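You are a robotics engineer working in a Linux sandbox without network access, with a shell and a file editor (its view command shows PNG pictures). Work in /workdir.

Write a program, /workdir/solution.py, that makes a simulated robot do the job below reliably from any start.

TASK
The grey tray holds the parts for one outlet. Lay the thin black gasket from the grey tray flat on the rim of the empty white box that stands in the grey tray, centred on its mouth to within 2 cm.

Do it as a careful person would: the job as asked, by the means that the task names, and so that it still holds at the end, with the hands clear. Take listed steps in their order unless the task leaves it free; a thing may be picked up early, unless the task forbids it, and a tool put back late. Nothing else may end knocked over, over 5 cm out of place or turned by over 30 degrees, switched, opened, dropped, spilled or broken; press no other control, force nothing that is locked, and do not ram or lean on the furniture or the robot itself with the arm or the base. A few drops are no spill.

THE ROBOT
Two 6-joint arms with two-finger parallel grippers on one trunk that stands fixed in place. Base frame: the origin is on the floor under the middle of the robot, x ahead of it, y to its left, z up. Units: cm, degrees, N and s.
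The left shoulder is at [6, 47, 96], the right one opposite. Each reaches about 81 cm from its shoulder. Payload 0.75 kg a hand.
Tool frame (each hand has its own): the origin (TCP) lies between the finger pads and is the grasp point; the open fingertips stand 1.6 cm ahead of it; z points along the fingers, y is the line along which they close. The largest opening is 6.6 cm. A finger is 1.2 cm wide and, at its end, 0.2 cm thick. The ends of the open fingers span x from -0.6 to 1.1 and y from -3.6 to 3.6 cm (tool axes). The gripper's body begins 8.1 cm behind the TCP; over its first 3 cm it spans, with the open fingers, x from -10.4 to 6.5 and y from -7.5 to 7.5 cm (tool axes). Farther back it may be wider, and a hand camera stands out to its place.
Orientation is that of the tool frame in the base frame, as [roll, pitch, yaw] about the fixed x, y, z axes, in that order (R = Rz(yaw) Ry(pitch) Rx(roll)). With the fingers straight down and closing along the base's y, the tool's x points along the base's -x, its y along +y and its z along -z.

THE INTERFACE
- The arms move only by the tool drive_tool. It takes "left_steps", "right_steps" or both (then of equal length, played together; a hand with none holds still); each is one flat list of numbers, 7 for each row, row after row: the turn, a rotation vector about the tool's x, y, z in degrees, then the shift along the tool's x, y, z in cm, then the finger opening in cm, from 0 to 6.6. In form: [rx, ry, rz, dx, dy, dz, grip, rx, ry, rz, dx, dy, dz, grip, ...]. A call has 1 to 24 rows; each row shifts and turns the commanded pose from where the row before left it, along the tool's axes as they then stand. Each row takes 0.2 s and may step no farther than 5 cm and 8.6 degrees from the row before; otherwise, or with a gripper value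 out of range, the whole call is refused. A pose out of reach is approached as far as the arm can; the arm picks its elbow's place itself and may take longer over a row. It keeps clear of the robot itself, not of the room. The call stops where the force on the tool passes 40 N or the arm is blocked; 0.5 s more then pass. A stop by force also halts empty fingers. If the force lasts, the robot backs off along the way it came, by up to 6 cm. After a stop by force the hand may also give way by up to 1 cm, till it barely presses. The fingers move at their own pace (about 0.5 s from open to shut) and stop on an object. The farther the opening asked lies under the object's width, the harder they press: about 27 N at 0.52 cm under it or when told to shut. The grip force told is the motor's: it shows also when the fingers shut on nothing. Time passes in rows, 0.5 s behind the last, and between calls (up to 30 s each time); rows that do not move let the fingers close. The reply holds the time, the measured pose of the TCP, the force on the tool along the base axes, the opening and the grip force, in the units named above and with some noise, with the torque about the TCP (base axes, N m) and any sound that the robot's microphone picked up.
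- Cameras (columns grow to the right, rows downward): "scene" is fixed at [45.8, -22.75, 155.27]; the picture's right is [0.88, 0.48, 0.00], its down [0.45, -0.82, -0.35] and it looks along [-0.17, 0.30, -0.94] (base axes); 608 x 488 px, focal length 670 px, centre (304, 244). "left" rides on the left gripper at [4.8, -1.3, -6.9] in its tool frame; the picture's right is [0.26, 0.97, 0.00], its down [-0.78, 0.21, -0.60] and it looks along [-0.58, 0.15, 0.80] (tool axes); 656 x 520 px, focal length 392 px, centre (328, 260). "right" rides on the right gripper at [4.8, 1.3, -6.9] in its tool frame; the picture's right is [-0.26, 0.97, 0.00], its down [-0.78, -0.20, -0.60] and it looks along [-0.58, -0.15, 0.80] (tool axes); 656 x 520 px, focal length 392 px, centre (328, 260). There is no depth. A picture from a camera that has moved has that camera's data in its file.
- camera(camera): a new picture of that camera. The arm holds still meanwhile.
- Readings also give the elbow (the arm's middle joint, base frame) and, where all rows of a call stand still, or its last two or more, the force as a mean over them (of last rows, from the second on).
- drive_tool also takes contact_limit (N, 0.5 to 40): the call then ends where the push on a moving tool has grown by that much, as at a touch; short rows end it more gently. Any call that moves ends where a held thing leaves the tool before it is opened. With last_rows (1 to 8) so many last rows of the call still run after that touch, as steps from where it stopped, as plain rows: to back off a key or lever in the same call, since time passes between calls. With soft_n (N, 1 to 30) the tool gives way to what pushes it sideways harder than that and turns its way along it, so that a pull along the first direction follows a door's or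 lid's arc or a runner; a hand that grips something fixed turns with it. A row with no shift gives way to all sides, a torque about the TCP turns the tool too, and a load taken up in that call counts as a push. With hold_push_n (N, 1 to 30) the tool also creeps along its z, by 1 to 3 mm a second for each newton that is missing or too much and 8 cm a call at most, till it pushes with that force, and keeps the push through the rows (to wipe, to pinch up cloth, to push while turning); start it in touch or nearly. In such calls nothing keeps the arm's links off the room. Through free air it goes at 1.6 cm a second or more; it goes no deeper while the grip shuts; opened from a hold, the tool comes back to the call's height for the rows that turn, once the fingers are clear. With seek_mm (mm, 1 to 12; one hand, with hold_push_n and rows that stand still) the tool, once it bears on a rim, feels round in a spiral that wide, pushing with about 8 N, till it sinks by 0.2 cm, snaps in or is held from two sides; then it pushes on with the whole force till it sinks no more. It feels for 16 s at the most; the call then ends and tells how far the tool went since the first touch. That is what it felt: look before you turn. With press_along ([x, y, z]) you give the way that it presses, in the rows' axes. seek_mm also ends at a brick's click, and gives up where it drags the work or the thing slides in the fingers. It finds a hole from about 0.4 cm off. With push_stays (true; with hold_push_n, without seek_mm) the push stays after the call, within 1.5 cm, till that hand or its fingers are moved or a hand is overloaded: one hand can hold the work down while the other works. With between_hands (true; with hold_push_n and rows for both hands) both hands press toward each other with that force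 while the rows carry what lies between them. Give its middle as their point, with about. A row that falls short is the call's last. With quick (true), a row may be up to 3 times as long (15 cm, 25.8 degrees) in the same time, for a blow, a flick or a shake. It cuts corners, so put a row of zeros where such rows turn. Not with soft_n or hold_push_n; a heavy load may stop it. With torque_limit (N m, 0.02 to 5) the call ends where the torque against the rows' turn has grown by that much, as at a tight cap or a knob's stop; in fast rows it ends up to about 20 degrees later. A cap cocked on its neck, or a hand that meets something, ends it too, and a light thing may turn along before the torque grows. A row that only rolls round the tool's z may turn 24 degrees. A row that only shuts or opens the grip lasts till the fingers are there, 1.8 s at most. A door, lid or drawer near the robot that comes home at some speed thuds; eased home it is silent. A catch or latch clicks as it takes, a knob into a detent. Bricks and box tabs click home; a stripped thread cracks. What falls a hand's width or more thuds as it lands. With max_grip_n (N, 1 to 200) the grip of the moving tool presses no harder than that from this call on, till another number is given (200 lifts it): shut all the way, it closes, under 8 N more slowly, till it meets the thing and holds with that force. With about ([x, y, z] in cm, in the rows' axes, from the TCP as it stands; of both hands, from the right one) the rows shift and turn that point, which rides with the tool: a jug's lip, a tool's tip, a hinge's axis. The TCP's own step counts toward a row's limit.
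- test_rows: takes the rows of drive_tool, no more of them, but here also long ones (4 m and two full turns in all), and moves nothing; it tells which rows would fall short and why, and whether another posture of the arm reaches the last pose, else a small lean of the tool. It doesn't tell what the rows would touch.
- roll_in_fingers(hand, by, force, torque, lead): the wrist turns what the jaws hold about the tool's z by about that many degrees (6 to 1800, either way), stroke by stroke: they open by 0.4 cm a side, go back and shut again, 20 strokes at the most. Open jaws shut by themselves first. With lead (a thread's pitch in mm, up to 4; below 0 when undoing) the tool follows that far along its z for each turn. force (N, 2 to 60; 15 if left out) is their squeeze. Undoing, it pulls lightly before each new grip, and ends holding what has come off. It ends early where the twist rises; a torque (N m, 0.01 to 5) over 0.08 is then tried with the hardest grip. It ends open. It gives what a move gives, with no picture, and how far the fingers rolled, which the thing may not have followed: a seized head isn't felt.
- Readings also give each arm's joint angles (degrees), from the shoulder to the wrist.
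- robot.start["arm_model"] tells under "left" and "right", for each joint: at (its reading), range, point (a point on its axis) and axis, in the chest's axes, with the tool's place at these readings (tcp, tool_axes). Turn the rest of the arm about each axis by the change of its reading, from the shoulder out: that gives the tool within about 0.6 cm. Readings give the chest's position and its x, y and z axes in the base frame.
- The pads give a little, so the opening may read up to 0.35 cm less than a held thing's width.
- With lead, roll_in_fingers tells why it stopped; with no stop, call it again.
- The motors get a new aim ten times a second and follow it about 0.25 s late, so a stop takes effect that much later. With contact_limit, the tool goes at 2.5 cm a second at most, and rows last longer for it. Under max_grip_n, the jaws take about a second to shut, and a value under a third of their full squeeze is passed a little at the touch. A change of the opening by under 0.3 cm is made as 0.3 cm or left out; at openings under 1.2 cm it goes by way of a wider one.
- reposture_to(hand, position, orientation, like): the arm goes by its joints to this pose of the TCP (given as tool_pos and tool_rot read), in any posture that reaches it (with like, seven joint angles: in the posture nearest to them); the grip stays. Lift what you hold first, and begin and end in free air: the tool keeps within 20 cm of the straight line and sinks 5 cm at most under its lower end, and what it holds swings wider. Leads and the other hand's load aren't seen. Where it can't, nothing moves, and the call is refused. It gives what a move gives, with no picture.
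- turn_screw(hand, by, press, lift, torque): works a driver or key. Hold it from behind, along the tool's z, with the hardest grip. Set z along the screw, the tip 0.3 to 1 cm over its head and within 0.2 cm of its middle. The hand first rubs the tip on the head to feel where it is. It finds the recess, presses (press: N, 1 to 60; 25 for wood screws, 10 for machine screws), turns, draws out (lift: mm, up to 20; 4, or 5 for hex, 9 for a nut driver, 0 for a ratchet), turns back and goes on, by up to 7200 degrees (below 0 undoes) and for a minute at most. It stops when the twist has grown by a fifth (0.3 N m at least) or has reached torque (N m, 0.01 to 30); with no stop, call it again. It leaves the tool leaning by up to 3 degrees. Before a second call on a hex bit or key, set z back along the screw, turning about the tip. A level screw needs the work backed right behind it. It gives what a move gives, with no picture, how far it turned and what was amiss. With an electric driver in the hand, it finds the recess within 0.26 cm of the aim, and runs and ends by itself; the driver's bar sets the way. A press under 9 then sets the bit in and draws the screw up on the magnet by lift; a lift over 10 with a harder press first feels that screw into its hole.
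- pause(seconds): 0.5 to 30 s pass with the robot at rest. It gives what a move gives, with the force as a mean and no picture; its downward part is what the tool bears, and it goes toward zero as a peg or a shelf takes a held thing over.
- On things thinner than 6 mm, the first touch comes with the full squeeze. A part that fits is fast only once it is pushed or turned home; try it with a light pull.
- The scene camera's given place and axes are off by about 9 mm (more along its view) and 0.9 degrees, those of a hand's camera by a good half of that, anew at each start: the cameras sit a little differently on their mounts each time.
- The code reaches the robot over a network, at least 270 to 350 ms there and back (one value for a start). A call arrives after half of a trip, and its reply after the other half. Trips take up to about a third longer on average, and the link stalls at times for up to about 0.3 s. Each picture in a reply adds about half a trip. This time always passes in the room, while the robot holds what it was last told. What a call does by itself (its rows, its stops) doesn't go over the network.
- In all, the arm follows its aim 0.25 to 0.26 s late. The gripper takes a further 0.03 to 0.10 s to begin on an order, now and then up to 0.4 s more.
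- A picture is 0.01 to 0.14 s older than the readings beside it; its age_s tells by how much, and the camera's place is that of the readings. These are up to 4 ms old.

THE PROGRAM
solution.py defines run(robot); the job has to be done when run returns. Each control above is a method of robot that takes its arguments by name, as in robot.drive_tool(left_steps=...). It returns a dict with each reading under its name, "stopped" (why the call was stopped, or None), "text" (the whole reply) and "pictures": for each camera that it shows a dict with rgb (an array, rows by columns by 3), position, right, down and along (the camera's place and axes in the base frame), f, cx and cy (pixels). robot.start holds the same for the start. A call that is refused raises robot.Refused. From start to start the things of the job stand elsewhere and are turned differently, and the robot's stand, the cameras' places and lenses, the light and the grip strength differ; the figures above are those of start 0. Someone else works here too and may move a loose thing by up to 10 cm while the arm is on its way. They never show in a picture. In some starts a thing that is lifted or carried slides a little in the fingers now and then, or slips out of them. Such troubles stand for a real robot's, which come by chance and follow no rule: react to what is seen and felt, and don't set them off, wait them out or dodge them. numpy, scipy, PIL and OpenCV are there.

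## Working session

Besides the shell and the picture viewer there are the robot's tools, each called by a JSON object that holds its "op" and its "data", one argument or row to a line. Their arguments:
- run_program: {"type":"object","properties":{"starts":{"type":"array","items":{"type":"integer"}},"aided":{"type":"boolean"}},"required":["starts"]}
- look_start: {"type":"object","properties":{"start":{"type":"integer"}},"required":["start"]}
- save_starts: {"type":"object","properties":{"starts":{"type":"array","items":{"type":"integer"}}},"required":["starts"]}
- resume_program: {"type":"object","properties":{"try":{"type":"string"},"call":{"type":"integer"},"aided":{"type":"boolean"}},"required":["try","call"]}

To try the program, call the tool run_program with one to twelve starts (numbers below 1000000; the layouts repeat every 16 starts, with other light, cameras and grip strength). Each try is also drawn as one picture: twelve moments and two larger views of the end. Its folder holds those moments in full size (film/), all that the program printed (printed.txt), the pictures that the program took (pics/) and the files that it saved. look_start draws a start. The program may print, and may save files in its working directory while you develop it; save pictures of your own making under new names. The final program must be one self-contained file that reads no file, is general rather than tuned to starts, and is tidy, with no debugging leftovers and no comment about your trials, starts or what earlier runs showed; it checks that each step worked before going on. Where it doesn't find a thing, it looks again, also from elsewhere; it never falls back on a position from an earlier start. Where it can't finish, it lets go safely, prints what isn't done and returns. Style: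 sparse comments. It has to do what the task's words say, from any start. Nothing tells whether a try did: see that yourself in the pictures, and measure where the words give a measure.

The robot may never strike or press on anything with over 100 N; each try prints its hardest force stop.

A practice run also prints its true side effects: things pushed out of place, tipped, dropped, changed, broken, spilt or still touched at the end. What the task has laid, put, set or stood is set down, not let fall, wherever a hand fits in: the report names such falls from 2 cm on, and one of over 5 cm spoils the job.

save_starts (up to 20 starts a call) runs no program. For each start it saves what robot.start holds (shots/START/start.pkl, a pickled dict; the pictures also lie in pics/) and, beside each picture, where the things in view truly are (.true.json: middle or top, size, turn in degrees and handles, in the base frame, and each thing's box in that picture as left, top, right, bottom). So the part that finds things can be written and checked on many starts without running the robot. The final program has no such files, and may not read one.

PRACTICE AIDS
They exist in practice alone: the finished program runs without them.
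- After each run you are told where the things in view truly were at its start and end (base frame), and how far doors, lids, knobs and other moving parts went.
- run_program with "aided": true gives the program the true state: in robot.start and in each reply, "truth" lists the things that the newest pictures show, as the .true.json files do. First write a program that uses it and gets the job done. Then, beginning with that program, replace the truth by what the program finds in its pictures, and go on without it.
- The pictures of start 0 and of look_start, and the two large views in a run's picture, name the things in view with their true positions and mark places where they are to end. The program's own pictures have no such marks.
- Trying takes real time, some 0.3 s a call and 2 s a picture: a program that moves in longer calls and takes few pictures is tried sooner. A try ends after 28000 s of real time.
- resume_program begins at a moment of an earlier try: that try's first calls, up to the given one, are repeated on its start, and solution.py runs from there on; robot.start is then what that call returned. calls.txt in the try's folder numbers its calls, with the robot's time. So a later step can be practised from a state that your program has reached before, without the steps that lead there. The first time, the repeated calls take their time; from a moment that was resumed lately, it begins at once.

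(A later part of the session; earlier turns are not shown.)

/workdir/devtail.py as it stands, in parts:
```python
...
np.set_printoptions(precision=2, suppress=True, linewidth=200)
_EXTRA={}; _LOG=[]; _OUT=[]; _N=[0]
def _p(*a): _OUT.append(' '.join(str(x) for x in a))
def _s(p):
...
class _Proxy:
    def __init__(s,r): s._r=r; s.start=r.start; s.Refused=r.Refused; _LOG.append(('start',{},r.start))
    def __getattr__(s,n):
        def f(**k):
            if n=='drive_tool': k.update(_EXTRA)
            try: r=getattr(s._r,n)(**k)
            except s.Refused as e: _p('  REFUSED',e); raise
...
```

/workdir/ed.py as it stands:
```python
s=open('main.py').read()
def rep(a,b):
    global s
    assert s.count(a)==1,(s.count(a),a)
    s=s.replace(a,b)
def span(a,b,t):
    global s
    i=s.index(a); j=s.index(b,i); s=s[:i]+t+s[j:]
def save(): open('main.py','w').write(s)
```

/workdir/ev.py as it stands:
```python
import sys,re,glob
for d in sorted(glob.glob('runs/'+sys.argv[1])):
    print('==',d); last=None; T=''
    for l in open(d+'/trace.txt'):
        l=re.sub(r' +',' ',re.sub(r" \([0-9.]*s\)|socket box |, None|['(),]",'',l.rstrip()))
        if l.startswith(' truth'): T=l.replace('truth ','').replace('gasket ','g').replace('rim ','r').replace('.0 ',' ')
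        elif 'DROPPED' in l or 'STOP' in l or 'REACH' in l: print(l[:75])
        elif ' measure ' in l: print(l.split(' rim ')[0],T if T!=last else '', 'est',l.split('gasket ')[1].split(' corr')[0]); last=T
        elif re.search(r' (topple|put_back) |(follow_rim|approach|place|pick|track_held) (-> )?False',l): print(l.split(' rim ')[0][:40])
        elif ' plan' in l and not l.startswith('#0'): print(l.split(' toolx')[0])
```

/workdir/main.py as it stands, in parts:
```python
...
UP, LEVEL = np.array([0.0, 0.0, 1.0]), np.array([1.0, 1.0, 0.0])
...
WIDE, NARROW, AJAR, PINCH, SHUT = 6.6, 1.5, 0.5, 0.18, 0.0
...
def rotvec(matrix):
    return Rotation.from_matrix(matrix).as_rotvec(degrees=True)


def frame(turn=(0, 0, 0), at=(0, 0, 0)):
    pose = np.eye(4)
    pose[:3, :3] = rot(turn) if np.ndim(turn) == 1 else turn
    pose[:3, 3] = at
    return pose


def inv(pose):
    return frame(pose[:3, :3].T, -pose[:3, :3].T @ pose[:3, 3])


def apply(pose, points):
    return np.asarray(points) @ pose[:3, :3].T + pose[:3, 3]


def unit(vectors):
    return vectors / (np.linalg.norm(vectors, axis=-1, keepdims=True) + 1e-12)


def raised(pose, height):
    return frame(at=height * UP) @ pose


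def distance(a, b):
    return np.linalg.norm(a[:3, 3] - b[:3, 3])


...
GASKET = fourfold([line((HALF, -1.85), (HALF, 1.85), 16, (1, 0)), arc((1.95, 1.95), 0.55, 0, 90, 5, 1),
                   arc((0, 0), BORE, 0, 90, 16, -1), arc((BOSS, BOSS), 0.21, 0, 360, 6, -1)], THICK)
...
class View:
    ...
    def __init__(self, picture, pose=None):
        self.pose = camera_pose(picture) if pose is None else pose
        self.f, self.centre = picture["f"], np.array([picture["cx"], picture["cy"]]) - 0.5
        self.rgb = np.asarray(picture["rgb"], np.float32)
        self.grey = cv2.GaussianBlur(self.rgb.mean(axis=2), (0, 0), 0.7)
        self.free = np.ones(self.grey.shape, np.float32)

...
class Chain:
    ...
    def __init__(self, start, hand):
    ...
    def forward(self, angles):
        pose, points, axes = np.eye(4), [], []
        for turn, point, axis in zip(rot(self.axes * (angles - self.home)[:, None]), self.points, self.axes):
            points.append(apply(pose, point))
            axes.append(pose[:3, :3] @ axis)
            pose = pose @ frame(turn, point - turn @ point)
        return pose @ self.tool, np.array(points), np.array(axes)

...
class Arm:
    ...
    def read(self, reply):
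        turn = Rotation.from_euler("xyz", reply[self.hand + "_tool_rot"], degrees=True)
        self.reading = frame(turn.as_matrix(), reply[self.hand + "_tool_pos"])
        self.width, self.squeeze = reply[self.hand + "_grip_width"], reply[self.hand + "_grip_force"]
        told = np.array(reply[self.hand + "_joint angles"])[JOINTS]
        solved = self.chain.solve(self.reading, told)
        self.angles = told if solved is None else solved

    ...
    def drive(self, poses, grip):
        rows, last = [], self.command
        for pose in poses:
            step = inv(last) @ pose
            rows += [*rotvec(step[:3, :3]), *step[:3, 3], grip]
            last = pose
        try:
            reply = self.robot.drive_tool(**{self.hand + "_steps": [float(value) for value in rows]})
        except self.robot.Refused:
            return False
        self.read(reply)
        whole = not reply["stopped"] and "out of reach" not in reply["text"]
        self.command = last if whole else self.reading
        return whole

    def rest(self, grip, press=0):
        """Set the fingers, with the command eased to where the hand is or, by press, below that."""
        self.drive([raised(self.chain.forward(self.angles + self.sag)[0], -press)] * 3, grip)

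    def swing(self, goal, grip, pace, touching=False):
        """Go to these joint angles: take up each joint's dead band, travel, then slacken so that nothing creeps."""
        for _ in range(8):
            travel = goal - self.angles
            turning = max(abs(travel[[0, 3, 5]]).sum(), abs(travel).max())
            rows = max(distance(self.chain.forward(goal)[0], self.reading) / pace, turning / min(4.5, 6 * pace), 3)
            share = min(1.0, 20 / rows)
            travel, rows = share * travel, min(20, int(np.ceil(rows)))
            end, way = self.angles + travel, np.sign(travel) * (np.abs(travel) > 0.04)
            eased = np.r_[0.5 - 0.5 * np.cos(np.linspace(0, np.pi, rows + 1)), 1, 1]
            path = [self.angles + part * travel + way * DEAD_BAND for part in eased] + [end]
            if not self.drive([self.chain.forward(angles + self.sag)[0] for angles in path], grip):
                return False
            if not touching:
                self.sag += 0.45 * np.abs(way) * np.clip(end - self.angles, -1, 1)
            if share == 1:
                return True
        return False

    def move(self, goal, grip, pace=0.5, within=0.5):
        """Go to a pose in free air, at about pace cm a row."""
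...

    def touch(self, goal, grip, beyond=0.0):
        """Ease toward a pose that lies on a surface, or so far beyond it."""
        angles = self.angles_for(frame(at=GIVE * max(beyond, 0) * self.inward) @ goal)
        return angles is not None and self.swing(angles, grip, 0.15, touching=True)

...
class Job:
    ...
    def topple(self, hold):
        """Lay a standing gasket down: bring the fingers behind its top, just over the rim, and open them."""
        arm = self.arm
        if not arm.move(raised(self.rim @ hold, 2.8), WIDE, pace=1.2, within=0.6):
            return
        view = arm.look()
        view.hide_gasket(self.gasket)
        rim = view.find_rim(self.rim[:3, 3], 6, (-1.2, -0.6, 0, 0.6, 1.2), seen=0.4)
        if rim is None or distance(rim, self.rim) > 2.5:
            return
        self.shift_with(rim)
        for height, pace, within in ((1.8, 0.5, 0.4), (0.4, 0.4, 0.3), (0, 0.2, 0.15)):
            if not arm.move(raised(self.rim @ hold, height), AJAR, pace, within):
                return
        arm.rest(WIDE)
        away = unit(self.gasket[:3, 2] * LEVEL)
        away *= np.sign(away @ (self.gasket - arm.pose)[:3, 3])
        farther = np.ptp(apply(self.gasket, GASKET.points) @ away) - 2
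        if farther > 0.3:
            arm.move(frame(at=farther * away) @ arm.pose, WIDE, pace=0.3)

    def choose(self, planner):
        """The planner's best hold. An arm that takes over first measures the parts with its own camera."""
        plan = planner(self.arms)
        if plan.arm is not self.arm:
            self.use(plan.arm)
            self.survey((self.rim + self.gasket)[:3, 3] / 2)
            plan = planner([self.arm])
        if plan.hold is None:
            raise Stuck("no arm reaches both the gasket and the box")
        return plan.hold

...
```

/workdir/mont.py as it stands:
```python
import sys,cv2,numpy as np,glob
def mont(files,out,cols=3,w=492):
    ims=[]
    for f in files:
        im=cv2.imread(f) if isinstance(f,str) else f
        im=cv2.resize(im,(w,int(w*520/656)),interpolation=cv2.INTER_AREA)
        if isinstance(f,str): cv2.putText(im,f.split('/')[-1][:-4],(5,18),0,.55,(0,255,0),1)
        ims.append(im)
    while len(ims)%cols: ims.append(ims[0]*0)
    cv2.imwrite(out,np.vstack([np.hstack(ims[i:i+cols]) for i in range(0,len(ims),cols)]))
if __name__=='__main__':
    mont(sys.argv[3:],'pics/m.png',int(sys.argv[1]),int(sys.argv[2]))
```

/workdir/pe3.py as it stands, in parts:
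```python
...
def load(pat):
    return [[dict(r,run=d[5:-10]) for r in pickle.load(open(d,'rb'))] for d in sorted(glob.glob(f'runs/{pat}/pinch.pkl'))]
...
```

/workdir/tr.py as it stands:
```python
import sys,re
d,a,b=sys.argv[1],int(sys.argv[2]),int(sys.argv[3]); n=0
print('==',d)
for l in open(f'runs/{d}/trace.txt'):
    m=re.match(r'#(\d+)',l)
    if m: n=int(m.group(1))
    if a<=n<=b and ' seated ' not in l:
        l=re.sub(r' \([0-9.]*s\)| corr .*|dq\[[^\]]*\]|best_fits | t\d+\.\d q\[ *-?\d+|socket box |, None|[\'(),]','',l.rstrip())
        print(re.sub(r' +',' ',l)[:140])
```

{"op": "run_program", "data": {
  "starts": [11,26,15,16,27],
  "aided": true
}}

```text
start 11: the program ran to its end; ended at 557 s after 160 calls; force stops 0; side effects: none; picture: runs/022_start11/film.png
truly, at the start (base frame, cm): gasket middle [47.7, -0.6, 78.4], turned -96.0 degrees; socket box rim top [48.4, 5.5, 82.5], turned -107.0 degrees; socket lid middle [47.4, -7.8, 81.8], turned to -0.0 degrees (shut 0.0, open 115.0); screw middle [39.3, -4.9, 78.5], turned 88.0 degrees; cable gland middle [40.1, 7.2, 79.2], turned 125.0 degrees; lidded socket middle [47.6, -7.8, 80.1], turned -90.0 degrees; screw middle [39.5, -0.5, 78.5], turned -87.0 degrees; screw middle [41.5, -1.6, 78.5], turned -2.0 degrees; screw middle [40.5, 0.7, 78.5], turned 158.0 degrees; socket box middle [48.4, 5.5, 80.4], turned -107.0 degrees; grey parts tray middle [44.0, -0.6, 78.7], turned -90.0 degrees; cross-head screwdriver middle [62.0, 23.4, 79.2], turned -96.0 degrees; socket lid middle [65.1, 36.2, 80.5], turned to -0.0 degrees (shut 0.0, open 115.0); gasket middle [65.0, 37.4, 80.5], turned -99.0 degrees; lidded socket middle [64.9, 37.9, 80.5], turned -105.0 degrees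; gasket carton front flap middle [72.8, 17.3, 85.8], turned to 8.0 degrees (shut -90.0, open 8.0)
truly, at the end (base frame, cm): gasket middle [50.9, 3.3, 82.6], turned 65.0 degrees; socket box rim top [50.7, 3.2, 82.5], turned -115.0 degrees; socket box middle [50.7, 3.2, 80.4], turned -115.0 degrees; socket lid middle [48.8, -10.0, 81.8], turned to -0.0 degrees (shut 0.0, open 115.0); grey parts tray middle [46.4, -2.8, 78.7], turned -96.0 degrees; lidded socket middle [49.0, -10.0, 80.1], turned -95.0 degrees; screw middle [43.4, -3.3, 78.5], turned 2.0 degrees; cable gland middle [43.1, 5.6, 79.2], turned 119.0 degrees; screw middle [42.3, -1.0, 78.5], turned -1.0 degrees; screw middle [41.6, -2.0, 78.5], turned -84.0 degrees; screw middle [40.7, -5.8, 78.5], turned 144.0 degrees; cross-head screwdriver middle [62.0, 23.4, 79.2], turned -96.0 degrees; gasket carton right flap middle [76.5, 10.1, 85.5], turned to 0.0 degrees (shut -90.0, open 0.0); gasket carton middle [77.5, 16.6, 80.7], turned -98.0 degrees
truly, parts that move: socket lid turns from 0 (shut) to 115 (open) degrees: -0 at the start, -0 to -0 on the way, -0 at the end; socket lid turns from 0 (shut) to 115 (open) degrees: -0 at the start, -0 to -0 on the way, -0 at the end; gasket carton front flap turns from -90 (shut) to 8 (open) degrees: 8 at the start, 8 to 8 on the way, 8 at the end; gland carton front flap turns from -90 (shut) to 11 (open) degrees: 11 at the start, 11 to 11 on the way, 11 at the end; gasket carton right flap turns from -90 (shut) to 0 (open) degrees: 0 at the start, 0 to 0 on the way, 0 at the end; socket lid turns from 0 (shut) to 115 (open) degrees: -0 at the start, -0 to -0 on the way, -0 at the end; socket lid turns from 0 (shut) to 115 (open) degrees: -0 at the start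, -0 to -0 on the way, -0 at the end; socket lid turns from 0 (shut) to 115 (open) degrees: -0 at the start, -0 to -0 on the way, -0 at the end
Done: the gasket lies flat on the rim of the box.

start 26: the program ran to its end; ended at 429 s after 138 calls; force stops 0; side effects: none; picture: runs/022_start26/film.png
truly, at the start (base frame, cm): gasket middle [47.7, -0.6, 78.4], turned -96.0 degrees; socket box rim top [48.5, 5.4, 82.5], turned 168.0 degrees; socket lid middle [47.4, -7.8, 81.8], turned to -0.0 degrees (shut 0.0, open 115.0); lidded socket middle [47.6, -7.8, 80.1], turned -90.0 degrees; screw middle [39.3, -4.9, 78.5], turned 88.0 degrees; screw middle [41.5, -1.6, 78.5], turned -2.0 degrees; grey parts tray middle [44.0, -0.6, 78.7], turned -90.0 degrees; screw middle [40.5, 0.7, 78.5], turned 158.0 degrees; cable gland middle [40.1, 7.2, 79.2], turned 125.0 degrees; socket box middle [48.5, 5.4, 80.4], turned 168.0 degrees; cross-head screwdriver middle [62.0, 23.4, 79.2], turned -96.0 degrees; socket lid middle [65.1, 36.2, 80.5], turned to -0.0 degrees (shut 0.0, open 115.0); gasket middle [65.0, 37.4, 80.5], turned -99.0 degrees; lidded socket middle [64.9, 37.9, 80.5], turned -105.0 degrees; socket with one screw standing middle [65.0, 39.5, 80.5], turned -100.0 degrees; gasket carton front flap middle [72.8, 17.3, 85.8], turned to 8.0 degrees (shut -90.0, open 8.0)
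truly, at the end (base frame, cm): gasket middle [49.1, 6.0, 82.6], turned -102.0 degrees; socket box rim top [49.2, 6.0, 82.5], turned 168.0 degrees; socket box middle [49.2, 6.0, 80.4], turned 168.0 degrees; cable gland middle [40.8, 7.7, 79.2], turned 127.0 degrees; grey parts tray middle [44.9, 0.1, 78.7], turned -90.0 degrees; socket lid middle [48.0, -7.3, 81.8], turned to -0.0 degrees (shut 0.0, open 115.0); screw middle [40.9, 1.0, 78.5], turned 11.0 degrees; screw middle [41.8, -1.1, 78.5], turned 14.0 degrees; screw middle [40.4, -0.1, 78.5], turned 127.0 degrees; lidded socket middle [48.2, -7.3, 80.1], turned -91.0 degrees; screw middle [40.2, -4.5, 78.5], turned 96.0 degrees; cross-head screwdriver middle [62.0, 23.4, 79.2], turned -96.0 degrees; gasket carton front flap middle [72.8, 17.3, 85.8], turned to 8.0 degrees (shut -90.0, open 8.0); gasket carton right flap middle [76.5, 10.1, 85.5], turned to 0.0 degrees (shut -90.0, open 0.0); parts scale tare button middle [58.9, -52.0, 79.9], slid to -0.0 (shut 0.0, open 0.2); gasket carton middle [77.5, 16.6, 80.7], turned -98.0 degrees
truly, parts that move: socket lid turns from 0 (shut) to 115 (open) degrees: -0 at the start, -0 to -0 on the way, -0 at the end; socket lid turns from 0 (shut) to 115 (open) degrees: -0 at the start, -0 to -0 on the way, -0 at the end; gasket carton front flap turns from -90 (shut) to 8 (open) degrees: 8 at the start, 8 to 8 on the way, 8 at the end; gland carton front flap turns from -90 (shut) to 11 (open) degrees: 11 at the start, 11 to 11 on the way, 11 at the end; socket lid turns from 0 (shut) to 115 (open) degrees: -0 at the start, -0 to -0 on the way, -0 at the end; gasket carton right flap turns from -90 (shut) to 0 (open) degrees: 0 at the start, 0 to 0 on the way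, 0 at the end; socket lid turns from 0 (shut) to 115 (open) degrees: -0 at the start, -0 to -0 on the way, -0 at the end; socket lid turns from 0 (shut) to 115 (open) degrees: -0 at the start, -0 to -0 on the way, -0 at the end
Done: the gasket lies flat on the rim of the box.

start 15: the program ran to its end; ended at 245 s after 89 calls; force stops 0; side effects: none; picture: runs/022_start15/film.png
truly, at the start (base frame, cm): gasket middle [47.7, -5.6, 78.4], turned -96.0 degrees; socket box rim top [46.9, 2.8, 82.5], turned 159.0 degrees; cable gland middle [40.1, 2.2, 79.2], turned 125.0 degrees; socket box middle [46.9, 2.8, 80.4], turned 159.0 degrees; socket lid middle [47.4, -12.8, 81.8], turned to -0.0 degrees (shut 0.0, open 115.0); lidded socket middle [47.6, -12.8, 80.1], turned -90.0 degrees; screw middle [39.3, -9.9, 78.5], turned 88.0 degrees; screw middle [40.5, -4.3, 78.5], turned 158.0 degrees; screw middle [41.5, -6.6, 78.5], turned -2.0 degrees; screw middle [39.5, -5.5, 78.5], turned -87.0 degrees; cross-head screwdriver middle [62.0, 18.4, 79.2], turned -96.0 degrees; grey parts tray middle [44.0, -5.6, 78.7], turned -90.0 degrees; screw middle [63.1, 32.1, 82.4], turned 91.0 degrees; socket lid middle [65.1, 31.2, 80.5], turned to -0.0 degrees (shut 0.0, open 115.0); gasket middle [65.0, 32.4, 80.5], turned -99.0 degrees; lidded socket middle [64.9, 32.9, 80.5], turned -105.0 degrees
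truly, at the end (base frame, cm): gasket middle [48.2, 2.8, 82.6], turned 68.0 degrees; socket box rim top [48.1, 2.6, 82.5], turned 158.0 degrees; socket box middle [48.1, 2.6, 80.4], turned 158.0 degrees; cable gland middle [41.2, 2.1, 79.2], turned 122.0 degrees; screw middle [41.0, -4.4, 78.5], turned 3.0 degrees; grey parts tray middle [45.1, -5.7, 78.7], turned -91.0 degrees; socket lid middle [48.3, -12.9, 81.8], turned to -0.0 degrees (shut 0.0, open 115.0); screw middle [40.4, -5.3, 78.5], turned -77.0 degrees; screw middle [42.0, -6.7, 78.5], turned 38.0 degrees; lidded socket middle [48.5, -12.9, 80.1], turned -91.0 degrees; screw middle [40.2, -9.7, 78.5], turned -57.0 degrees; cross-head screwdriver middle [62.0, 18.4, 79.2], turned -96.0 degrees; screw middle [63.1, 32.1, 82.4], turned 91.0 degrees; gasket carton front flap middle [72.8, 12.3, 85.8], turned to 8.0 degrees (shut -90.0, open 8.0); socket with one screw standing middle [65.0, 34.5, 80.5], turned -100.0 degrees; gasket carton right flap middle [76.5, 5.1, 85.5], turned to 0.0 degrees (shut -90.0, open 0.0)
truly, parts that move: socket lid turns from 0 (shut) to 115 (open) degrees: -0 at the start, -0 to -0 on the way, -0 at the end; socket lid turns from 0 (shut) to 115 (open) degrees: -0 at the start, -0 to -0 on the way, -0 at the end; socket lid turns from 0 (shut) to 115 (open) degrees: -0 at the start, -0 to -0 on the way, -0 at the end; gasket carton front flap turns from -90 (shut) to 8 (open) degrees: 8 at the start, 8 to 8 on the way, 8 at the end; gasket carton right flap turns from -90 (shut) to 0 (open) degrees: 0 at the start, 0 to 0 on the way, 0 at the end; socket lid turns from 0 (shut) to 115 (open) degrees: -0 at the start, -0 to -0 on the way, -0 at the end; socket lid turns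 from 0 (shut) to 115 (open) degrees: -0 at the start, -0 to -0 on the way, -0 at the end; socket lid turns from 0 (shut) to 115 (open) degrees: -0 at the start, -0 to -0 on the way, -0 at the end
Done: the gasket lies flat on the rim of the box.

start 16: the program ran to its end; ended at 369 s after 116 calls; force stops 0; side effects: none; picture: runs/022_start16/film.png
truly, at the start (base frame, cm): gasket middle [47.7, -5.6, 78.4], turned -96.0 degrees; socket box rim top [46.4, 1.4, 82.5], turned -49.0 degrees; cable gland middle [40.1, 2.2, 79.2], turned 125.0 degrees; socket box middle [46.4, 1.4, 80.4], turned -49.0 degrees; socket lid middle [47.4, -12.8, 81.8], turned to -0.0 degrees (shut 0.0, open 115.0); screw middle [39.3, -9.9, 78.5], turned 88.0 degrees; screw middle [39.5, -5.5, 78.5], turned -87.0 degrees; screw middle [40.5, -4.3, 78.5], turned 158.0 degrees; screw middle [41.5, -6.6, 78.5], turned -2.0 degrees; lidded socket middle [47.6, -12.8, 80.1], turned -90.0 degrees; grey parts tray middle [44.0, -5.6, 78.7], turned -90.0 degrees; cross-head screwdriver middle [62.0, 18.4, 79.2], turned -96.0 degrees; gasket carton front flap middle [72.8, 12.3, 85.8], turned to 8.0 degrees (shut -90.0, open 8.0); socket lid middle [65.1, 31.2, 80.5], turned to -0.0 degrees (shut 0.0, open 115.0); gasket middle [65.0, 32.4, 80.5], turned -99.0 degrees; lidded socket middle [64.9, 32.9, 80.5], turned -105.0 degrees
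truly, at the end (base frame, cm): gasket middle [47.6, 2.4, 82.6], turned 41.0 degrees; socket box rim top [47.5, 2.5, 82.5], turned -49.0 degrees; socket box middle [47.5, 2.5, 80.4], turned -49.0 degrees; cable gland middle [41.3, 2.9, 79.2], turned 126.0 degrees; socket lid middle [48.7, -12.1, 81.8], turned to -0.0 degrees (shut 0.0, open 115.0); grey parts tray middle [45.6, -4.7, 78.7], turned -90.0 degrees; screw middle [41.2, -3.9, 78.5], turned -143.0 degrees; screw middle [42.3, -5.9, 78.5], turned 166.0 degrees; screw middle [40.5, -5.0, 78.5], turned -161.0 degrees; lidded socket middle [48.9, -12.1, 80.1], turned -90.0 degrees; screw middle [40.3, -9.4, 78.5], turned 98.0 degrees; cross-head screwdriver middle [62.0, 18.4, 79.2], turned -96.0 degrees; gasket carton front flap middle [72.8, 12.3, 85.8], turned to 8.0 degrees (shut -90.0, open 8.0); socket with one screw standing middle [65.0, 34.5, 80.5], turned -100.0 degrees; lidded socket middle [64.9, 32.9, 80.5], turned -105.0 degrees; gasket middle [65.0, 32.4, 80.5], turned -99.0 degrees
truly, parts that move: socket lid turns from 0 (shut) to 115 (open) degrees: -0 at the start, -0 to -0 on the way, -0 at the end; gasket carton front flap turns from -90 (shut) to 8 (open) degrees: 8 at the start, 8 to 8 on the way, 8 at the end; socket lid turns from 0 (shut) to 115 (open) degrees: -0 at the start, -0 to -0 on the way, -0 at the end; screw carton front flap turns from -90 (shut) to 5 (open) degrees: 5 at the start, 5 to 5 on the way, 5 at the end; socket lid turns from 0 (shut) to 115 (open) degrees: -0 at the start, -0 to -0 on the way, -0 at the end; gasket carton right flap turns from -90 (shut) to 0 (open) degrees: 0 at the start, 0 to 0 on the way, 0 at the end; socket lid turns from 0 (shut)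 to 115 (open) degrees: -0 at the start, -0 to -0 on the way, -0 at the end; socket lid turns from 0 (shut) to 115 (open) degrees: -0 at the start, -0 to -0 on the way, -0 at the end
Done: the gasket lies flat on the rim of the box.

start 27: the program ran to its end; ended at 578 s after 170 calls; force stops 0; side effects: none; picture: runs/022_start27/film.png
truly, at the start (base frame, cm): gasket middle [47.7, -0.6, 78.4], turned -96.0 degrees; socket box rim top [48.4, 5.5, 82.5], turned -107.0 degrees; socket lid middle [47.4, -7.8, 81.8], turned to -0.0 degrees (shut 0.0, open 115.0); screw middle [39.3, -4.9, 78.5], turned 88.0 degrees; lidded socket middle [47.6, -7.8, 80.1], turned -90.0 degrees; screw middle [39.5, -0.5, 78.5], turned -87.0 degrees; screw middle [41.5, -1.6, 78.5], turned -2.0 degrees; screw middle [40.5, 0.7, 78.5], turned 158.0 degrees; grey parts tray middle [44.0, -0.6, 78.7], turned -90.0 degrees; cable gland middle [40.1, 7.2, 79.2], turned 125.0 degrees; socket box middle [48.4, 5.5, 80.4], turned -107.0 degrees; cross-head screwdriver middle [62.0, 23.4, 79.2], turned -96.0 degrees; socket lid middle [65.1, 36.2, 80.5], turned to -0.0 degrees (shut 0.0, open 115.0); gasket middle [64.9, 37.4, 80.5], turned -99.0 degrees; lidded socket middle [64.9, 37.9, 80.5], turned -105.0 degrees; gasket carton front flap middle [72.8, 17.3, 85.8], turned to 8.0 degrees (shut -90.0, open 8.0)
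truly, at the end (base frame, cm): gasket middle [49.1, 6.4, 82.6], turned -106.0 degrees; socket box rim top [48.8, 6.5, 82.5], turned -107.0 degrees; socket box middle [48.8, 6.5, 80.4], turned -107.0 degrees; cable gland middle [41.0, 6.5, 79.2], turned 126.0 degrees; grey parts tray middle [45.2, -1.5, 78.7], turned -91.0 degrees; screw middle [41.0, -0.1, 78.5], turned 4.0 degrees; socket lid middle [48.0, -8.5, 81.8], turned to -0.0 degrees (shut 0.0, open 115.0); screw middle [40.4, -0.8, 78.5], turned -35.0 degrees; screw middle [42.0, -2.4, 78.5], turned 37.0 degrees; lidded socket middle [48.2, -8.5, 80.1], turned -90.0 degrees; screw middle [39.9, -5.1, 78.5], turned -144.0 degrees; cross-head screwdriver middle [62.0, 23.4, 79.2], turned -96.0 degrees; gasket carton front flap middle [72.8, 17.3, 85.8], turned to 8.0 degrees (shut -90.0, open 8.0); gasket carton right flap middle [76.5, 10.1, 85.5], turned to 0.0 degrees (shut -90.0, open 0.0); parts scale tare button middle [58.9, -52.0, 79.9], slid to -0.0 (shut 0.0, open 0.2); gasket middle [76.4, 13.8, 78.8], turned -59.0 degrees
truly, parts that move: socket lid turns from 0 (shut) to 115 (open) degrees: -0 at the start, -0 to -0 on the way, -0 at the end; socket lid turns from 0 (shut) to 115 (open) degrees: -0 at the start, -0 to -0 on the way, -0 at the end; gasket carton front flap turns from -90 (shut) to 8 (open) degrees: 8 at the start, 8 to 8 on the way, 8 at the end; gland carton front flap turns from -90 (shut) to 11 (open) degrees: 11 at the start, 11 to 11 on the way, 11 at the end; gasket carton right flap turns from -90 (shut) to 0 (open) degrees: 0 at the start, 0 to 0 on the way, 0 at the end; socket lid turns from 0 (shut) to 115 (open) degrees: -0 at the start, -0 to -0 on the way, -0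 at the end; socket lid turns from 0 (shut) to 115 (open) degrees: -0 at the start, -0 to -0 on the way, -0 at the end; screw carton front flap turns from -90 (shut) to 5 (open) degrees: 5 at the start, 5 to 5 on the way, 5 at the end
Done: the gasket lies flat on the rim of the box.
```

```bash
cd /workdir && python ev.py '022_start[12][17]' | cut -c1-110
```

```text
== runs/022_start11
#3 measure -> True  [g[47.7 -0.6 78.4] -96 0 r[48.4 5.5 82.5] -107.0] est [48.08 -1.06 79.1 ]y83.7t0.4
#3 plan_pick right cost 28.6 lean 27
 STOP stopped in row 13 right hand: the held thing left the tool; the comma
 DROPPED at [-0.15 -2.94 0. ]
#19 put_back -> None
#22 measure -> True  [g[49.1 -0.8 78.4] 83 180 r[48.5 5.5 82.5] -107.0] est [49.46 -1.5 78.87]y82.5t0.5
#22 plan_pick right cost 34.4 lean 27
 DROPPED at [ 0.54 -2.22 0. ]
#39 put_back -> None
#42 measure -> True  [g[49.3 3 81.4] 50 120 r[48.4 5.5 82.5] -107.0] est [49.64 2.45 81.79]y60.0t60.5
#42 plan_pick False
#42 plan_topple right cost 6.7
#53 topple -> None
#59 measure -> False  [g[50.7 -0.3 80.7] 68 104 r[50.4 3.1 82.5] -115.0] est [51.24 0.02 81.74]y55.9t60.5
#62 measure -> True  est [51.41 -0.63 81.84]y-5.4t76.4
#62 plan_pick False
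#62 plan_topple left cost 6.7
#66 measure -> False  est [50.58 -0.09 80.21]y-6.1t76.4
#66 plan_topple left cost 2.3
#76 topple -> None
#82 measure -> True  [g[49.5 -3.4 78.4] -112 0 r[50.4 3.1 82.5] -115.0] est [49.24 -3.26 77.82]y66.7t0.1
#82 plan_pick right cost 30.5 lean 27
#87 measure -> True  est [49.93 -3.87 79.15]y66.7t0.1
#87 plan_pick right cost 28.3 lean 27
 DROPPED at [ 0.08 -2.76 0. ]
#103 put_back -> None
#106 measure -> False  [g[50.8 0.1 80.8] -101 83 r[50.5 3.1 82.5] -115.0] est [50.89 -0.23 84.53]y75.5t0.1
#109 measure -> True  est [51.61 -0.13 81.83]y-1.4t83.8
#109 plan_pick False
#109 plan_topple left cost 7.1
#113 measure -> False  est [50.84 0.32 80.24]y-1.4t83.8
#113 plan_topple left cost 3.9
#122 topple -> None
#128 measure -> True  [g[50.2 -3 78.4] 79 180 r[50.5 3.1 82.5] -115.0] est [50.11 -2.7 77.79]y78.4t0.2
#128 plan_pick right cost 27.5 lean 24
#133 measure -> True  est [50.73 -3.6 78.94]y78.4t0.2
#133 plan_pick right cost 29.6 lean 27
#160 measure -> True  [g[50.9 3.3 82.6] 65 180 r[50.7 3.2 82.5] -115.0] est [51.41 2.76 83.06]y64.5t0.4
== runs/022_start27
#3 measure -> True  [g[47.7 -0.6 78.4] -96 0 r[48.4 5.5 82.5] -107.0] est [48.04 -0.98 79.07]y84.0t0.2
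#3 plan_pick right cost 23.7 lean 27
 DROPPED at [-0.79 -2.05 0. ]
#19 put_back -> None
#22 measure -> True  [g[47.7 3.5 82.6] -78 0 r[48.6 5.5 82.5] -107.0] est [48.04 3.1 83.1 ]y12.3t0.7
#22 plan_pick left cost 20.1 lean 24
#27 measure -> True  est [47.9 4.09 82.05]y12.3t1.0
#27 plan_pick left cost 17.4 lean 24
 DROPPED at [-0.34 -3.37 0. ]
#43 put_back -> None
#46 measure -> True  [g[48.7 2.5 81.3] -49 61 r[48.6 5.7 82.5] -107.0] est [48.81 3.22 80.68]y25.7t61.7
#46 plan_pick right cost 50.6 lean 33
#46 plan_topple left cost 0.9
#57 topple -> None
#63 measure -> False  [g[50 1.9 80.6] -88 69 r[48.5 5.6 82.5] -107.0] est [48.52 3.05 80.66]y25.4t61.7
#66 measure -> False  est [48.64 2.42 80.65]y25.2t61.7
#69 measure -> False  est [48.32 2.28 80.58]y25.1t61.7
#72 measure -> False  est [48.93 2.72 80.76]y25.2t61.7
#76 measure -> True  est [50.41 1.38 81.01]y1.2t68.5
#76 plan_pick right cost 34.3 lean 33
#76 plan_topple left cost 6.4
#81 measure -> False  est [50.19 2.18 79.98]y1.3t68.5
#81 plan_topple left cost 2.3
#91 topple -> None
#97 measure -> True  [g[50 -2.7 78.4] 91 180 r[48.7 4.7 82.5] -108.0] est [50.37 -2.44 77.84]y3.9t0.2
#97 plan_pick left cost 40.9 lean 27
 DROPPED at [ 1.38 -2.59 0. ]
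#115 put_back -> None
#118 measure -> True  [g[50.1 -1.1 78.4] -82 0 r[48.7 5 82.5] -108.0] est [50.41 -0.57 77.92]y11.1t0.9
#118 plan_pick left cost 38.6 lean 30
#142 pick -> False
#145 measure -> True  [g[50.1 -1 78.4] -82 0 r[48.9 6.4 82.5] -107.0] est [50.4 -0.72 77.87]y10.2t0.3
#145 plan_pick left cost 29.4 lean 24
#170 measure -> True  [g[49.1 6.4 82.6] -106 0 r[48.8 6.5 82.5] -107.0] est [49.21 6.66 82.11]y76.3t1.6
```

```bash
cd /workdir && cat rp.py | head -30; sed -n 38,46p runs/022_start11/calls.txt | cut -c1-100; sed -n 44,48p runs/022_start27/calls.txt | cut -c1-100; sed -n 86,90p runs/020_start15/calls.txt | cut -c1-100; python - <<'EOF'
import pickle
L=pickle.load(open('runs/022_start11/log.pkl','rb'))
print(L[0][2].keys()); print(L[41][0],L[41][2].keys(), L[41][2]['pictures'].keys()); print(L[42][0],L[42][2].keys())
EOF
```

```text
import pickle,glob,os,sys
from main import *
np.set_printoptions(precision=2,suppress=True,linewidth=250)
class R: pass
def views(run):
    """yield (call, arm, view, truth) for each hand picture of a logged run"""
    L=pickle.load(open(f'runs/{run}/log.pkl','rb')); r=R(); r.start=L[0][2]; A={h:Arm(r,h) for h in('left','right')}
    for i,(n,k,rep) in enumerate(L):
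        if n=='drive_tool':
            for h in A:
                if h+'_steps' in k: A[h].read(rep)
        if n=='camera' and k['camera'] in A:
            a=A[k['camera']]; p=rep['pictures'][a.hand]
            if not a.calibrated: a.calibrate(p)
            yield i,a,a.view(p,a.pose,a.width),rep.get('truth')
38 93.2 s drive_tool
39 96.0 s drive_tool
40 98.5 s drive_tool
41 101.9 s drive_tool
42 102.3 s camera
43 120.6 s drive_tool
44 126.2 s drive_tool
45 131.8 s drive_tool
46 135.7 s drive_tool
44 115.8 s drive_tool
45 119.0 s drive_tool
46 119.3 s camera
47 141.1 s drive_tool
48 146.7 s drive_tool
86 295.4 s drive_tool
87 298.4 s drive_tool
88 298.7 s camera
89 322.3 s drive_tool
90 327.2 s drive_tool
dict_keys(['stopped', 'text', 'time', 'left_tool_pos', 'left_tool_rot', 'left_force', 'left_wrist_torque', 'left_grip_width', 'left_grip_force', 'left_joint angles', 'left_elbow', 'right_tool_pos', 'right_tool_rot', 'right_force', 'right_wrist_torque', 'right_grip_width', 'right_grip_force', 'right_joint angles', 'right_elbow', 'chest position', 'chest axes', 'truth', 'pictures', 'arm_model'])
drive_tool dict_keys(['stopped', 'text', 'time', 'left_tool_pos', 'left_tool_rot', 'left_force', 'left_wrist_torque', 'left_grip_width', 'left_grip_force', 'left_joint angles', 'left_elbow', 'right_tool_pos', 'right_tool_rot', 'right_force', 'right_wrist_torque', 'right_grip_width', 'right_grip_force', 'right_joint angles', 'right_elbow', "right joints allow a turn about the tool's z of", 'chest position', 'chest axes', 'truth', 'pictures']) dict_keys([])
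camera dict_keys(['stopped', 'text', 'taken', 'truth', 'pictures'])
```

```bash
cd /workdir && cat > e2.py <<'EOF'
import sys; sys.path.insert(0,'/workdir')
from ed import *
rep('''        rows, last = [], self.command
        for pose in poses:
            step = inv(last) @ pose
            rows += [*rotvec(step[:3, :3]), *step[:3, 3], grip]''','''        rows, last = [], self.command
        for pose, opening in zip(poses, np.broadcast_to(grip, len(poses))):
            step = inv(last) @ pose
            rows += [*rotvec(step[:3, :3]), *step[:3, 3], opening]''')
rep('''    def swing(self, goal, grip, pace, touching=False):''','''    def swing(self, goal, grip, pace, touching=False, widen=0.0):''')
rep('''            if not self.drive([self.chain.forward(angles + self.sag)[0] for angles in path], grip):
                return False''','''            poses = [self.chain.forward(angles + self.sag)[0] for angles in path]
            if not self.drive(poses, np.minimum(grip + widen * np.r_[eased, 1] ** 1.5, WIDE)):
                return False''')
rep('''    def touch(self, goal, grip, beyond=0.0):''','''    def touch(self, goal, grip, beyond=0.0, widen=0.0):''')
rep('''self.swing(angles, grip, 0.15, touching=True)''','''self.swing(angles, grip, 0.15, touching=True, widen=widen)''')
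span('''        arm.rest(WIDE)
''','''    def choose(self''','''        points, away = apply(self.gasket, GASKET.points), unit(self.gasket[:3, 2] * LEVEL)
        away *= np.sign(away @ (self.gasket - arm.pose)[:3, 3])
        height, overhang = np.ptp(points[:, 2]), np.ptp(points @ away)
        climb = np.hypot(height, overhang) - height
        if climb > 0.2:  # the hand has to rise with the top edge, or the gasket jams and shoves the tray
            arm.touch(raised(arm.pose, 1.15 * climb), AJAR, widen=WIDE - AJAR)
        else:
            arm.rest(WIDE)
        if overhang > 2.1:
            arm.move(frame(at=(overhang - 1.8) * away) @ arm.pose, WIDE, pace=0.3)

''')
save()
EOF
python e2.py && python - <<'EOF'
import pickle,base64
s=open('devtail.py').read()
if '_AM' not in s:
    am=pickle.load(open('runs/022_start11/log.pkl','rb'))[0][2]['arm_model']
    s=s.replace("""    def __init__(s,r): s._r=r; s.start=r.start; s.Refused=r.Refused; _LOG.append(('start',{},r.start))""",
"""    def __init__(s,r):
        s._r=r; s.start=dict(r.start); s.Refused=r.Refused
        if 'arm_model' not in s.start: s.start['arm_model']=_AM; print('no arm model')
        s.start['pictures']={c:s.start['pictures'].get(c) or r.camera(camera=c)['pictures'][c] for c in('scene','left','right')}
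        _LOG.append(('start',{},s.start))""")
    s=s.replace("_EXTRA={};","_AM="+repr({h:{k:__import__('numpy').asarray(v).tolist() for k,v in am[h].items()} for h in('left','right')})+"\n_EXTRA={};")
    s+='''
_work=Job.work; _HINT=None
def _hwork(s):
    if _HINT:
        T={x['name']:x for x in s.robot.camera(camera='scene')['truth'] if x.get('centre',x.get('top'))[0]<59}
        s.rim=frame(at=T['socket box rim']['top']); s.gasket=frame(at=s.rim[:3,3]+[0,-2.5,1.3]); s.arm=min(s.arms,key=lambda a:distance(a.pose,s.rim))
        s.overview=lambda p: s.__dict__.pop('overview') and False
    return _work(s)
Job.work=_hwork
'''
    open('devtail.py','w').write(s)
EOF
(cat main.py devtail.py; echo "_HINT=True") > solution.py; python -c "import solution"
```

```text
(no output)
```

{"op": "resume_program", "data": {
  "try": "022_start11",
  "call": 41,
  "aided": true
}}

```text
start 11: the program ran to its end; ended at 767 s after 149 calls; force stops 13, the hardest at 40 N; side effects: gasket doesn't lie flat; picture: runs/023_start11/film.png
truly, at the start (base frame, cm): gasket middle [47.7, -0.6, 78.4], turned -96.0 degrees; socket box rim top [48.4, 5.5, 82.5], turned -107.0 degrees; socket lid middle [47.4, -7.8, 81.8], turned to -0.0 degrees (shut 0.0, open 115.0); screw middle [39.3, -4.9, 78.5], turned 88.0 degrees; cable gland middle [40.1, 7.2, 79.2], turned 125.0 degrees; lidded socket middle [47.6, -7.8, 80.1], turned -90.0 degrees; screw middle [39.5, -0.5, 78.5], turned -87.0 degrees; screw middle [41.5, -1.6, 78.5], turned -2.0 degrees; screw middle [40.5, 0.7, 78.5], turned 158.0 degrees; socket box middle [48.4, 5.5, 80.4], turned -107.0 degrees; grey parts tray middle [44.0, -0.6, 78.7], turned -90.0 degrees; cross-head screwdriver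 middle [62.0, 23.4, 79.2], turned -96.0 degrees; socket lid middle [65.1, 36.2, 80.5], turned to -0.0 degrees (shut 0.0, open 115.0); gasket middle [65.0, 37.4, 80.5], turned -99.0 degrees; lidded socket middle [64.9, 37.9, 80.5], turned -105.0 degrees; gasket carton front flap middle [72.8, 17.3, 85.8], turned to 8.0 degrees (shut -90.0, open 8.0)
truly, at the end (base frame, cm): gasket middle [50.6, -3.1, 79.8], turned -45.0 degrees; socket box rim top [49.0, 4.7, 82.5], turned -108.0 degrees; socket box middle [49.0, 4.7, 80.4], turned -108.0 degrees; cross-head screwdriver middle [62.0, 23.4, 79.2], turned -96.0 degrees; cable gland middle [40.8, 6.7, 79.2], turned 120.0 degrees; grey parts tray middle [44.7, -1.6, 78.7], turned -92.0 degrees; screw middle [40.8, -0.1, 78.5], turned 11.0 degrees; screw middle [41.9, -2.4, 78.5], turned 6.0 degrees; screw middle [40.1, -0.8, 78.5], turned -39.0 degrees; socket lid middle [47.8, -8.6, 81.8], turned to -0.0 degrees (shut 0.0, open 115.0); lidded socket middle [48.0, -8.6, 80.1], turned -91.0 degrees; screw middle [39.6, -5.3, 78.5], turned -59.0 degrees; parts scale tare button middle [58.9, -52.0, 79.9], slid to -0.0 (shut 0.0, open 0.2); parts scale middle [67.5, -46.5, 78.9], turned -90.0 degrees; cable gland middle [78.8, -32.5, 79.7], turned -90.0 degrees; socket lid middle [81.4, -32.5, 83.5], turned to -0.0 degrees (shut 0.0, open 115.0)
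truly, parts that move: socket lid turns from 0 (shut) to 115 (open) degrees: -0 at the start, -0 to -0 on the way, -0 at the end; socket lid turns from 0 (shut) to 115 (open) degrees: -0 at the start, -0 to -0 on the way, -0 at the end; gasket carton front flap turns from -90 (shut) to 8 (open) degrees: 8 at the start, 8 to 8 on the way, 8 at the end; gland carton front flap turns from -90 (shut) to 11 (open) degrees: 11 at the start, 11 to 11 on the way, 11 at the end; socket lid turns from 0 (shut) to 115 (open) degrees: -0 at the start, -0 to -0 on the way, -0 at the end; gasket carton right flap turns from -90 (shut) to 0 (open) degrees: 0 at the start, 0 to 0 on the way, 0 at the end; socket lid turns from 0 (shut) to 115 (open) degrees: -0 at the start, -0 to -0 on the way, -0 at the end; socket lid turns from 0 (shut) to 115 (open) degrees: -0 at the start, -0 to -0 on the way, -0 at the end
Not done: the gasket isn't laid on the box, as 12 attempts at it have failed.
```

```bash
cd /workdir && python ev.py '023_*' | cut -c1-110 | head -50; python tr.py 023_start11 10 16 | cut -c1-120; ls runs/023_start11/ov* | xargs -n1 basename | tr '\n' ' '
```

```text
== runs/023_start11
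#3 measure -> True  [g[49.3 3 81.4] 50 120 r[48.4 5.5 82.5] -107.0] est [49.61 2.34 81.71]y58.6t60.8
#3 plan_pick False
#3 plan_topple right cost 6.5
#13 topple -> None
#19 measure -> True  [g[50.6 -3.1 79.8] -45 31 r[49 4.7 82.5] -108.0] est [50.89 -3.87 80.28]y-52.9t31.1
#19 plan_pick right cost 55.4 lean 30
#24 approach -> False
#24 pick -> False
#30 measure -> True  est [51.15 -3.79 80.26]y-143.1t30.9
#30 plan_pick right cost 66.7 lean 30
#35 approach -> False
#35 pick -> False
#41 measure -> True  est [51.13 -3.79 80.23]y-143.1t31.1
#41 plan_pick left cost 65.2 lean 24
#46 measure -> True  est [50.38 -2.86 78.94]y39.0t5.4
#46 plan_pick left cost 59.0 lean 24
#49 approach -> False
#49 pick -> False
 STOP stopped in row 4 left hand: the force on the tool passed its limit at
 STOP stopped in row 4 left hand: the force on the tool passed its limit at
 STOP stopped in row 5 left hand: the force on the tool passed its limit at
 STOP stopped in row 4 left hand: the force on the tool passed its limit at
 STOP stopped in row 4 left hand: the force on the tool passed its limit at
#57 measure -> True  est [50.09 -3.73 79.38]y-143.5t30.6
#57 plan_pick left cost 48.9 lean 24
#61 approach -> False
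#61 pick -> False
#66 measure -> True  est [50.46 -3.26 78.93]y40.1t5.7
#66 plan_pick left cost 36.2 lean 24
#69 approach -> False
#69 pick -> False
#73 measure -> True  est [50.4 -3.03 79.03]y39.8t5.0
#73 plan_pick left cost 42.3 lean 24
#76 approach -> False
#76 pick -> False
#80 measure -> True  est [50.11 -2.83 79.2 ]y40.5t0.8
#80 plan_pick right cost 42.2 lean 24
#85 measure -> False  est [51.03 -3.88 80.52]y41.5t1.6
#85 plan_pick right cost 42.9 lean 24
#88 approach -> False
#88 pick -> False
#92 measure -> True  est [51.12 -3.79 80.24]y-143.0t31.0
#92 plan_pick right cost 73.2 lean 30
#97 approach -> False
#97 pick -> False
#103 measure -> True  est [51.19 -3.81 80.33]y-143.1t31.1
#103 plan_pick left cost 74.2 lean 24
#108 measure -> True  est [50.77 -2.65 78.86]y39.2t1.6
#108 plan_pick left cost 76.9 lean 24
== 023_start11
#10 swing r 52 55 -31 46 -121] dp[-0.01 -0.03 -0.03] F8 w0.51
#11 swing r 53 55 -31 46 -121] dp[ 0. -0.04 -0.05] F4 w0.51
#12 swing r 52 54 -31 47 -121] dp[ 0.07 0.1 -0.03] F20 w6.6
#13 swing r 50 59 -31 44 -120] dp[ 0.15 0.02 -0.11] F11 w6.6
#13 topple -> None rim [48.62 4.57 82.29]y70.0t0.4 gasket [49.37 2.07 80.88]y57.9t61.1
#14 swing r 48 56 -29 49 -124] dp[ 0.02 0.01 -0.27] F21 w6.6
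ov003.jpg ov008.jpg ov019.jpg ov024.jpg ov030.jpg ov035.jpg ov041.jpg ov046.jpg ov049.jpg ov057.jpg ov061.jpg ov066.jpg ov069.jpg ov073.jpg ov076.jpg ov080.jpg ov085.jpg ov088.jpg ov092.jpg ov097.jpg ov103.jpg ov108.jpg ov111.jpg ov116.jpg ov121.jpg ov124.jpg ov128.jpg ov133.jpg ov136.jpg ov146.jpg 
```

```bash
cd /workdir && python tr.py 023_start11 19 25 | cut -c1-130; python tr.py 023_start11 46 56 | cut -c1-130; cd runs/023_start11 && cd ../.. && python mont.py 3 520 runs/023_start11/ov{008,019,024,046,049,057}.jpg
```

```text
== 023_start11
#19 0.1s RIM [49.51 4.1 83.17]y69.6t0.6 m1.00 s1.00
#19 0.1s GASKET
#19 0.3s GASKET [50.89 -3.87 80.28]y-52.9t31.1 m0.84 s1.00
#19 measure -> True rim [49.58 3.97 83.15]y69.6t0.0 gasket [50.89 -3.87 80.28]y-52.9t31.1
#19 plan_pick right cost 55.4 lean 30 toolx [0.51 0.77 0.38] at [ 0.44 -1.18 2.49]
#23 swing r 46 64 -36 53 -159] dp[-0.05 0.02 0.09] F2 w1.48
 truth [gasket [50.6 -3.1 79.8] -45.0 31 rim [49.0 4.7 82.5] -108.0]
#24 0.0s RIM [49.6 3.66 82.42]y68.6t0.1 m0.80 s0.31
#24 0.0s GASKET
#24 approach -> False rim [49.58 3.97 83.15]y69.6t0.0 gasket [50.89 -3.87 80.28]y-52.9t31.1
#24 pick -> False rim [49.58 3.97 83.15]y69.6t0.0 gasket [50.89 -3.87 80.28]y-52.9t31.1
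#25 swing r 43 62 -34 56 -162] dp[-0.07 -0.14 -0.31] F7 w1.48
== 023_start11
#46 0.0s other [ 4.74 -1.22 -6.44]y0.0t0.4 m0.99 s1.00
#46 0.1s RIM [49.23 5.49 82.11]y69.1t1.7 m0.96 s1.00
#46 0.1s GASKET [50.38 -2.86 78.94]y39.0t5.4 m0.75 s1.00
#46 measure -> True rim [49.08 5.07 82.04]y69.1t0.0 gasket [50.38 -2.86 78.94]y39.0t5.4
#46 plan_pick left cost 59.0 lean 24 toolx [-0.6 0.69 -0.4 ] at [1.82 1.62 1.46]
#48 swing l 62 31 6 65 -8] dp[ 0.03 0.09 -0.36] F23 w1.54
 truth [gasket [50.6 -3.1 79.8] -45.0 31 rim [49.0 4.7 82.5] -108.0]
#49 0.0s RIM [49.71 4.9 82.17]y69.1t0.1 m0.95 s0.25
#49 0.0s GASKET
#49 approach -> False rim [49.08 5.07 82.04]y69.1t0.0 gasket [50.38 -2.86 78.94]y39.0t5.4
#49 pick -> False rim [49.08 5.07 82.04]y69.1t0.0 gasket [50.38 -2.86 78.94]y39.0t5.4
 STOP stopped in row 4 left hand: the force on the tool passed its limit at 40 N the readings are from after the stop; the command
#50 swing l 61 31 6 66 -8] dp[ 1.64 -1.68 -3.13] F35 w1.54
 STOP stopped in row 4 left hand: the force on the tool passed its limit at 40 N the readings are from after the stop; the command
#51 swing l 61 31 7 65 -8] dp[ 1.62 -1.64 -3.25] F31 w1.54
 STOP stopped in row 5 left hand: the force on the tool passed its limit at 40 N the readings are from after the stop; the command
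#52 swing l 60 32 8 65 -6] dp[ 4.46 -4.93 -8.88] F15 w6.58
 STOP stopped in row 4 left hand: the force on the tool passed its limit at 40 N the readings are from after the stop; the command
#53 swing l 59 32 9 64 -6] dp[ 4.44 -5.16 -8.1 ] F14 w6.58
 STOP stopped in row 4 left hand: the force on the tool passed its limit at 40 N the readings are from after the stop; the command
#54 swing l 59 34 9 63 -6] dp[10.91 -6.73 -5.09] F15 w6.58
#56 swing l 18 105 45 14 56] dp[-0.07 -0.1 0.72] F8 w6.58
 truth [gasket [50.6 -3.1 79.8] -45.0 31 rim [49.0 4.7 82.5] -108.0]
```

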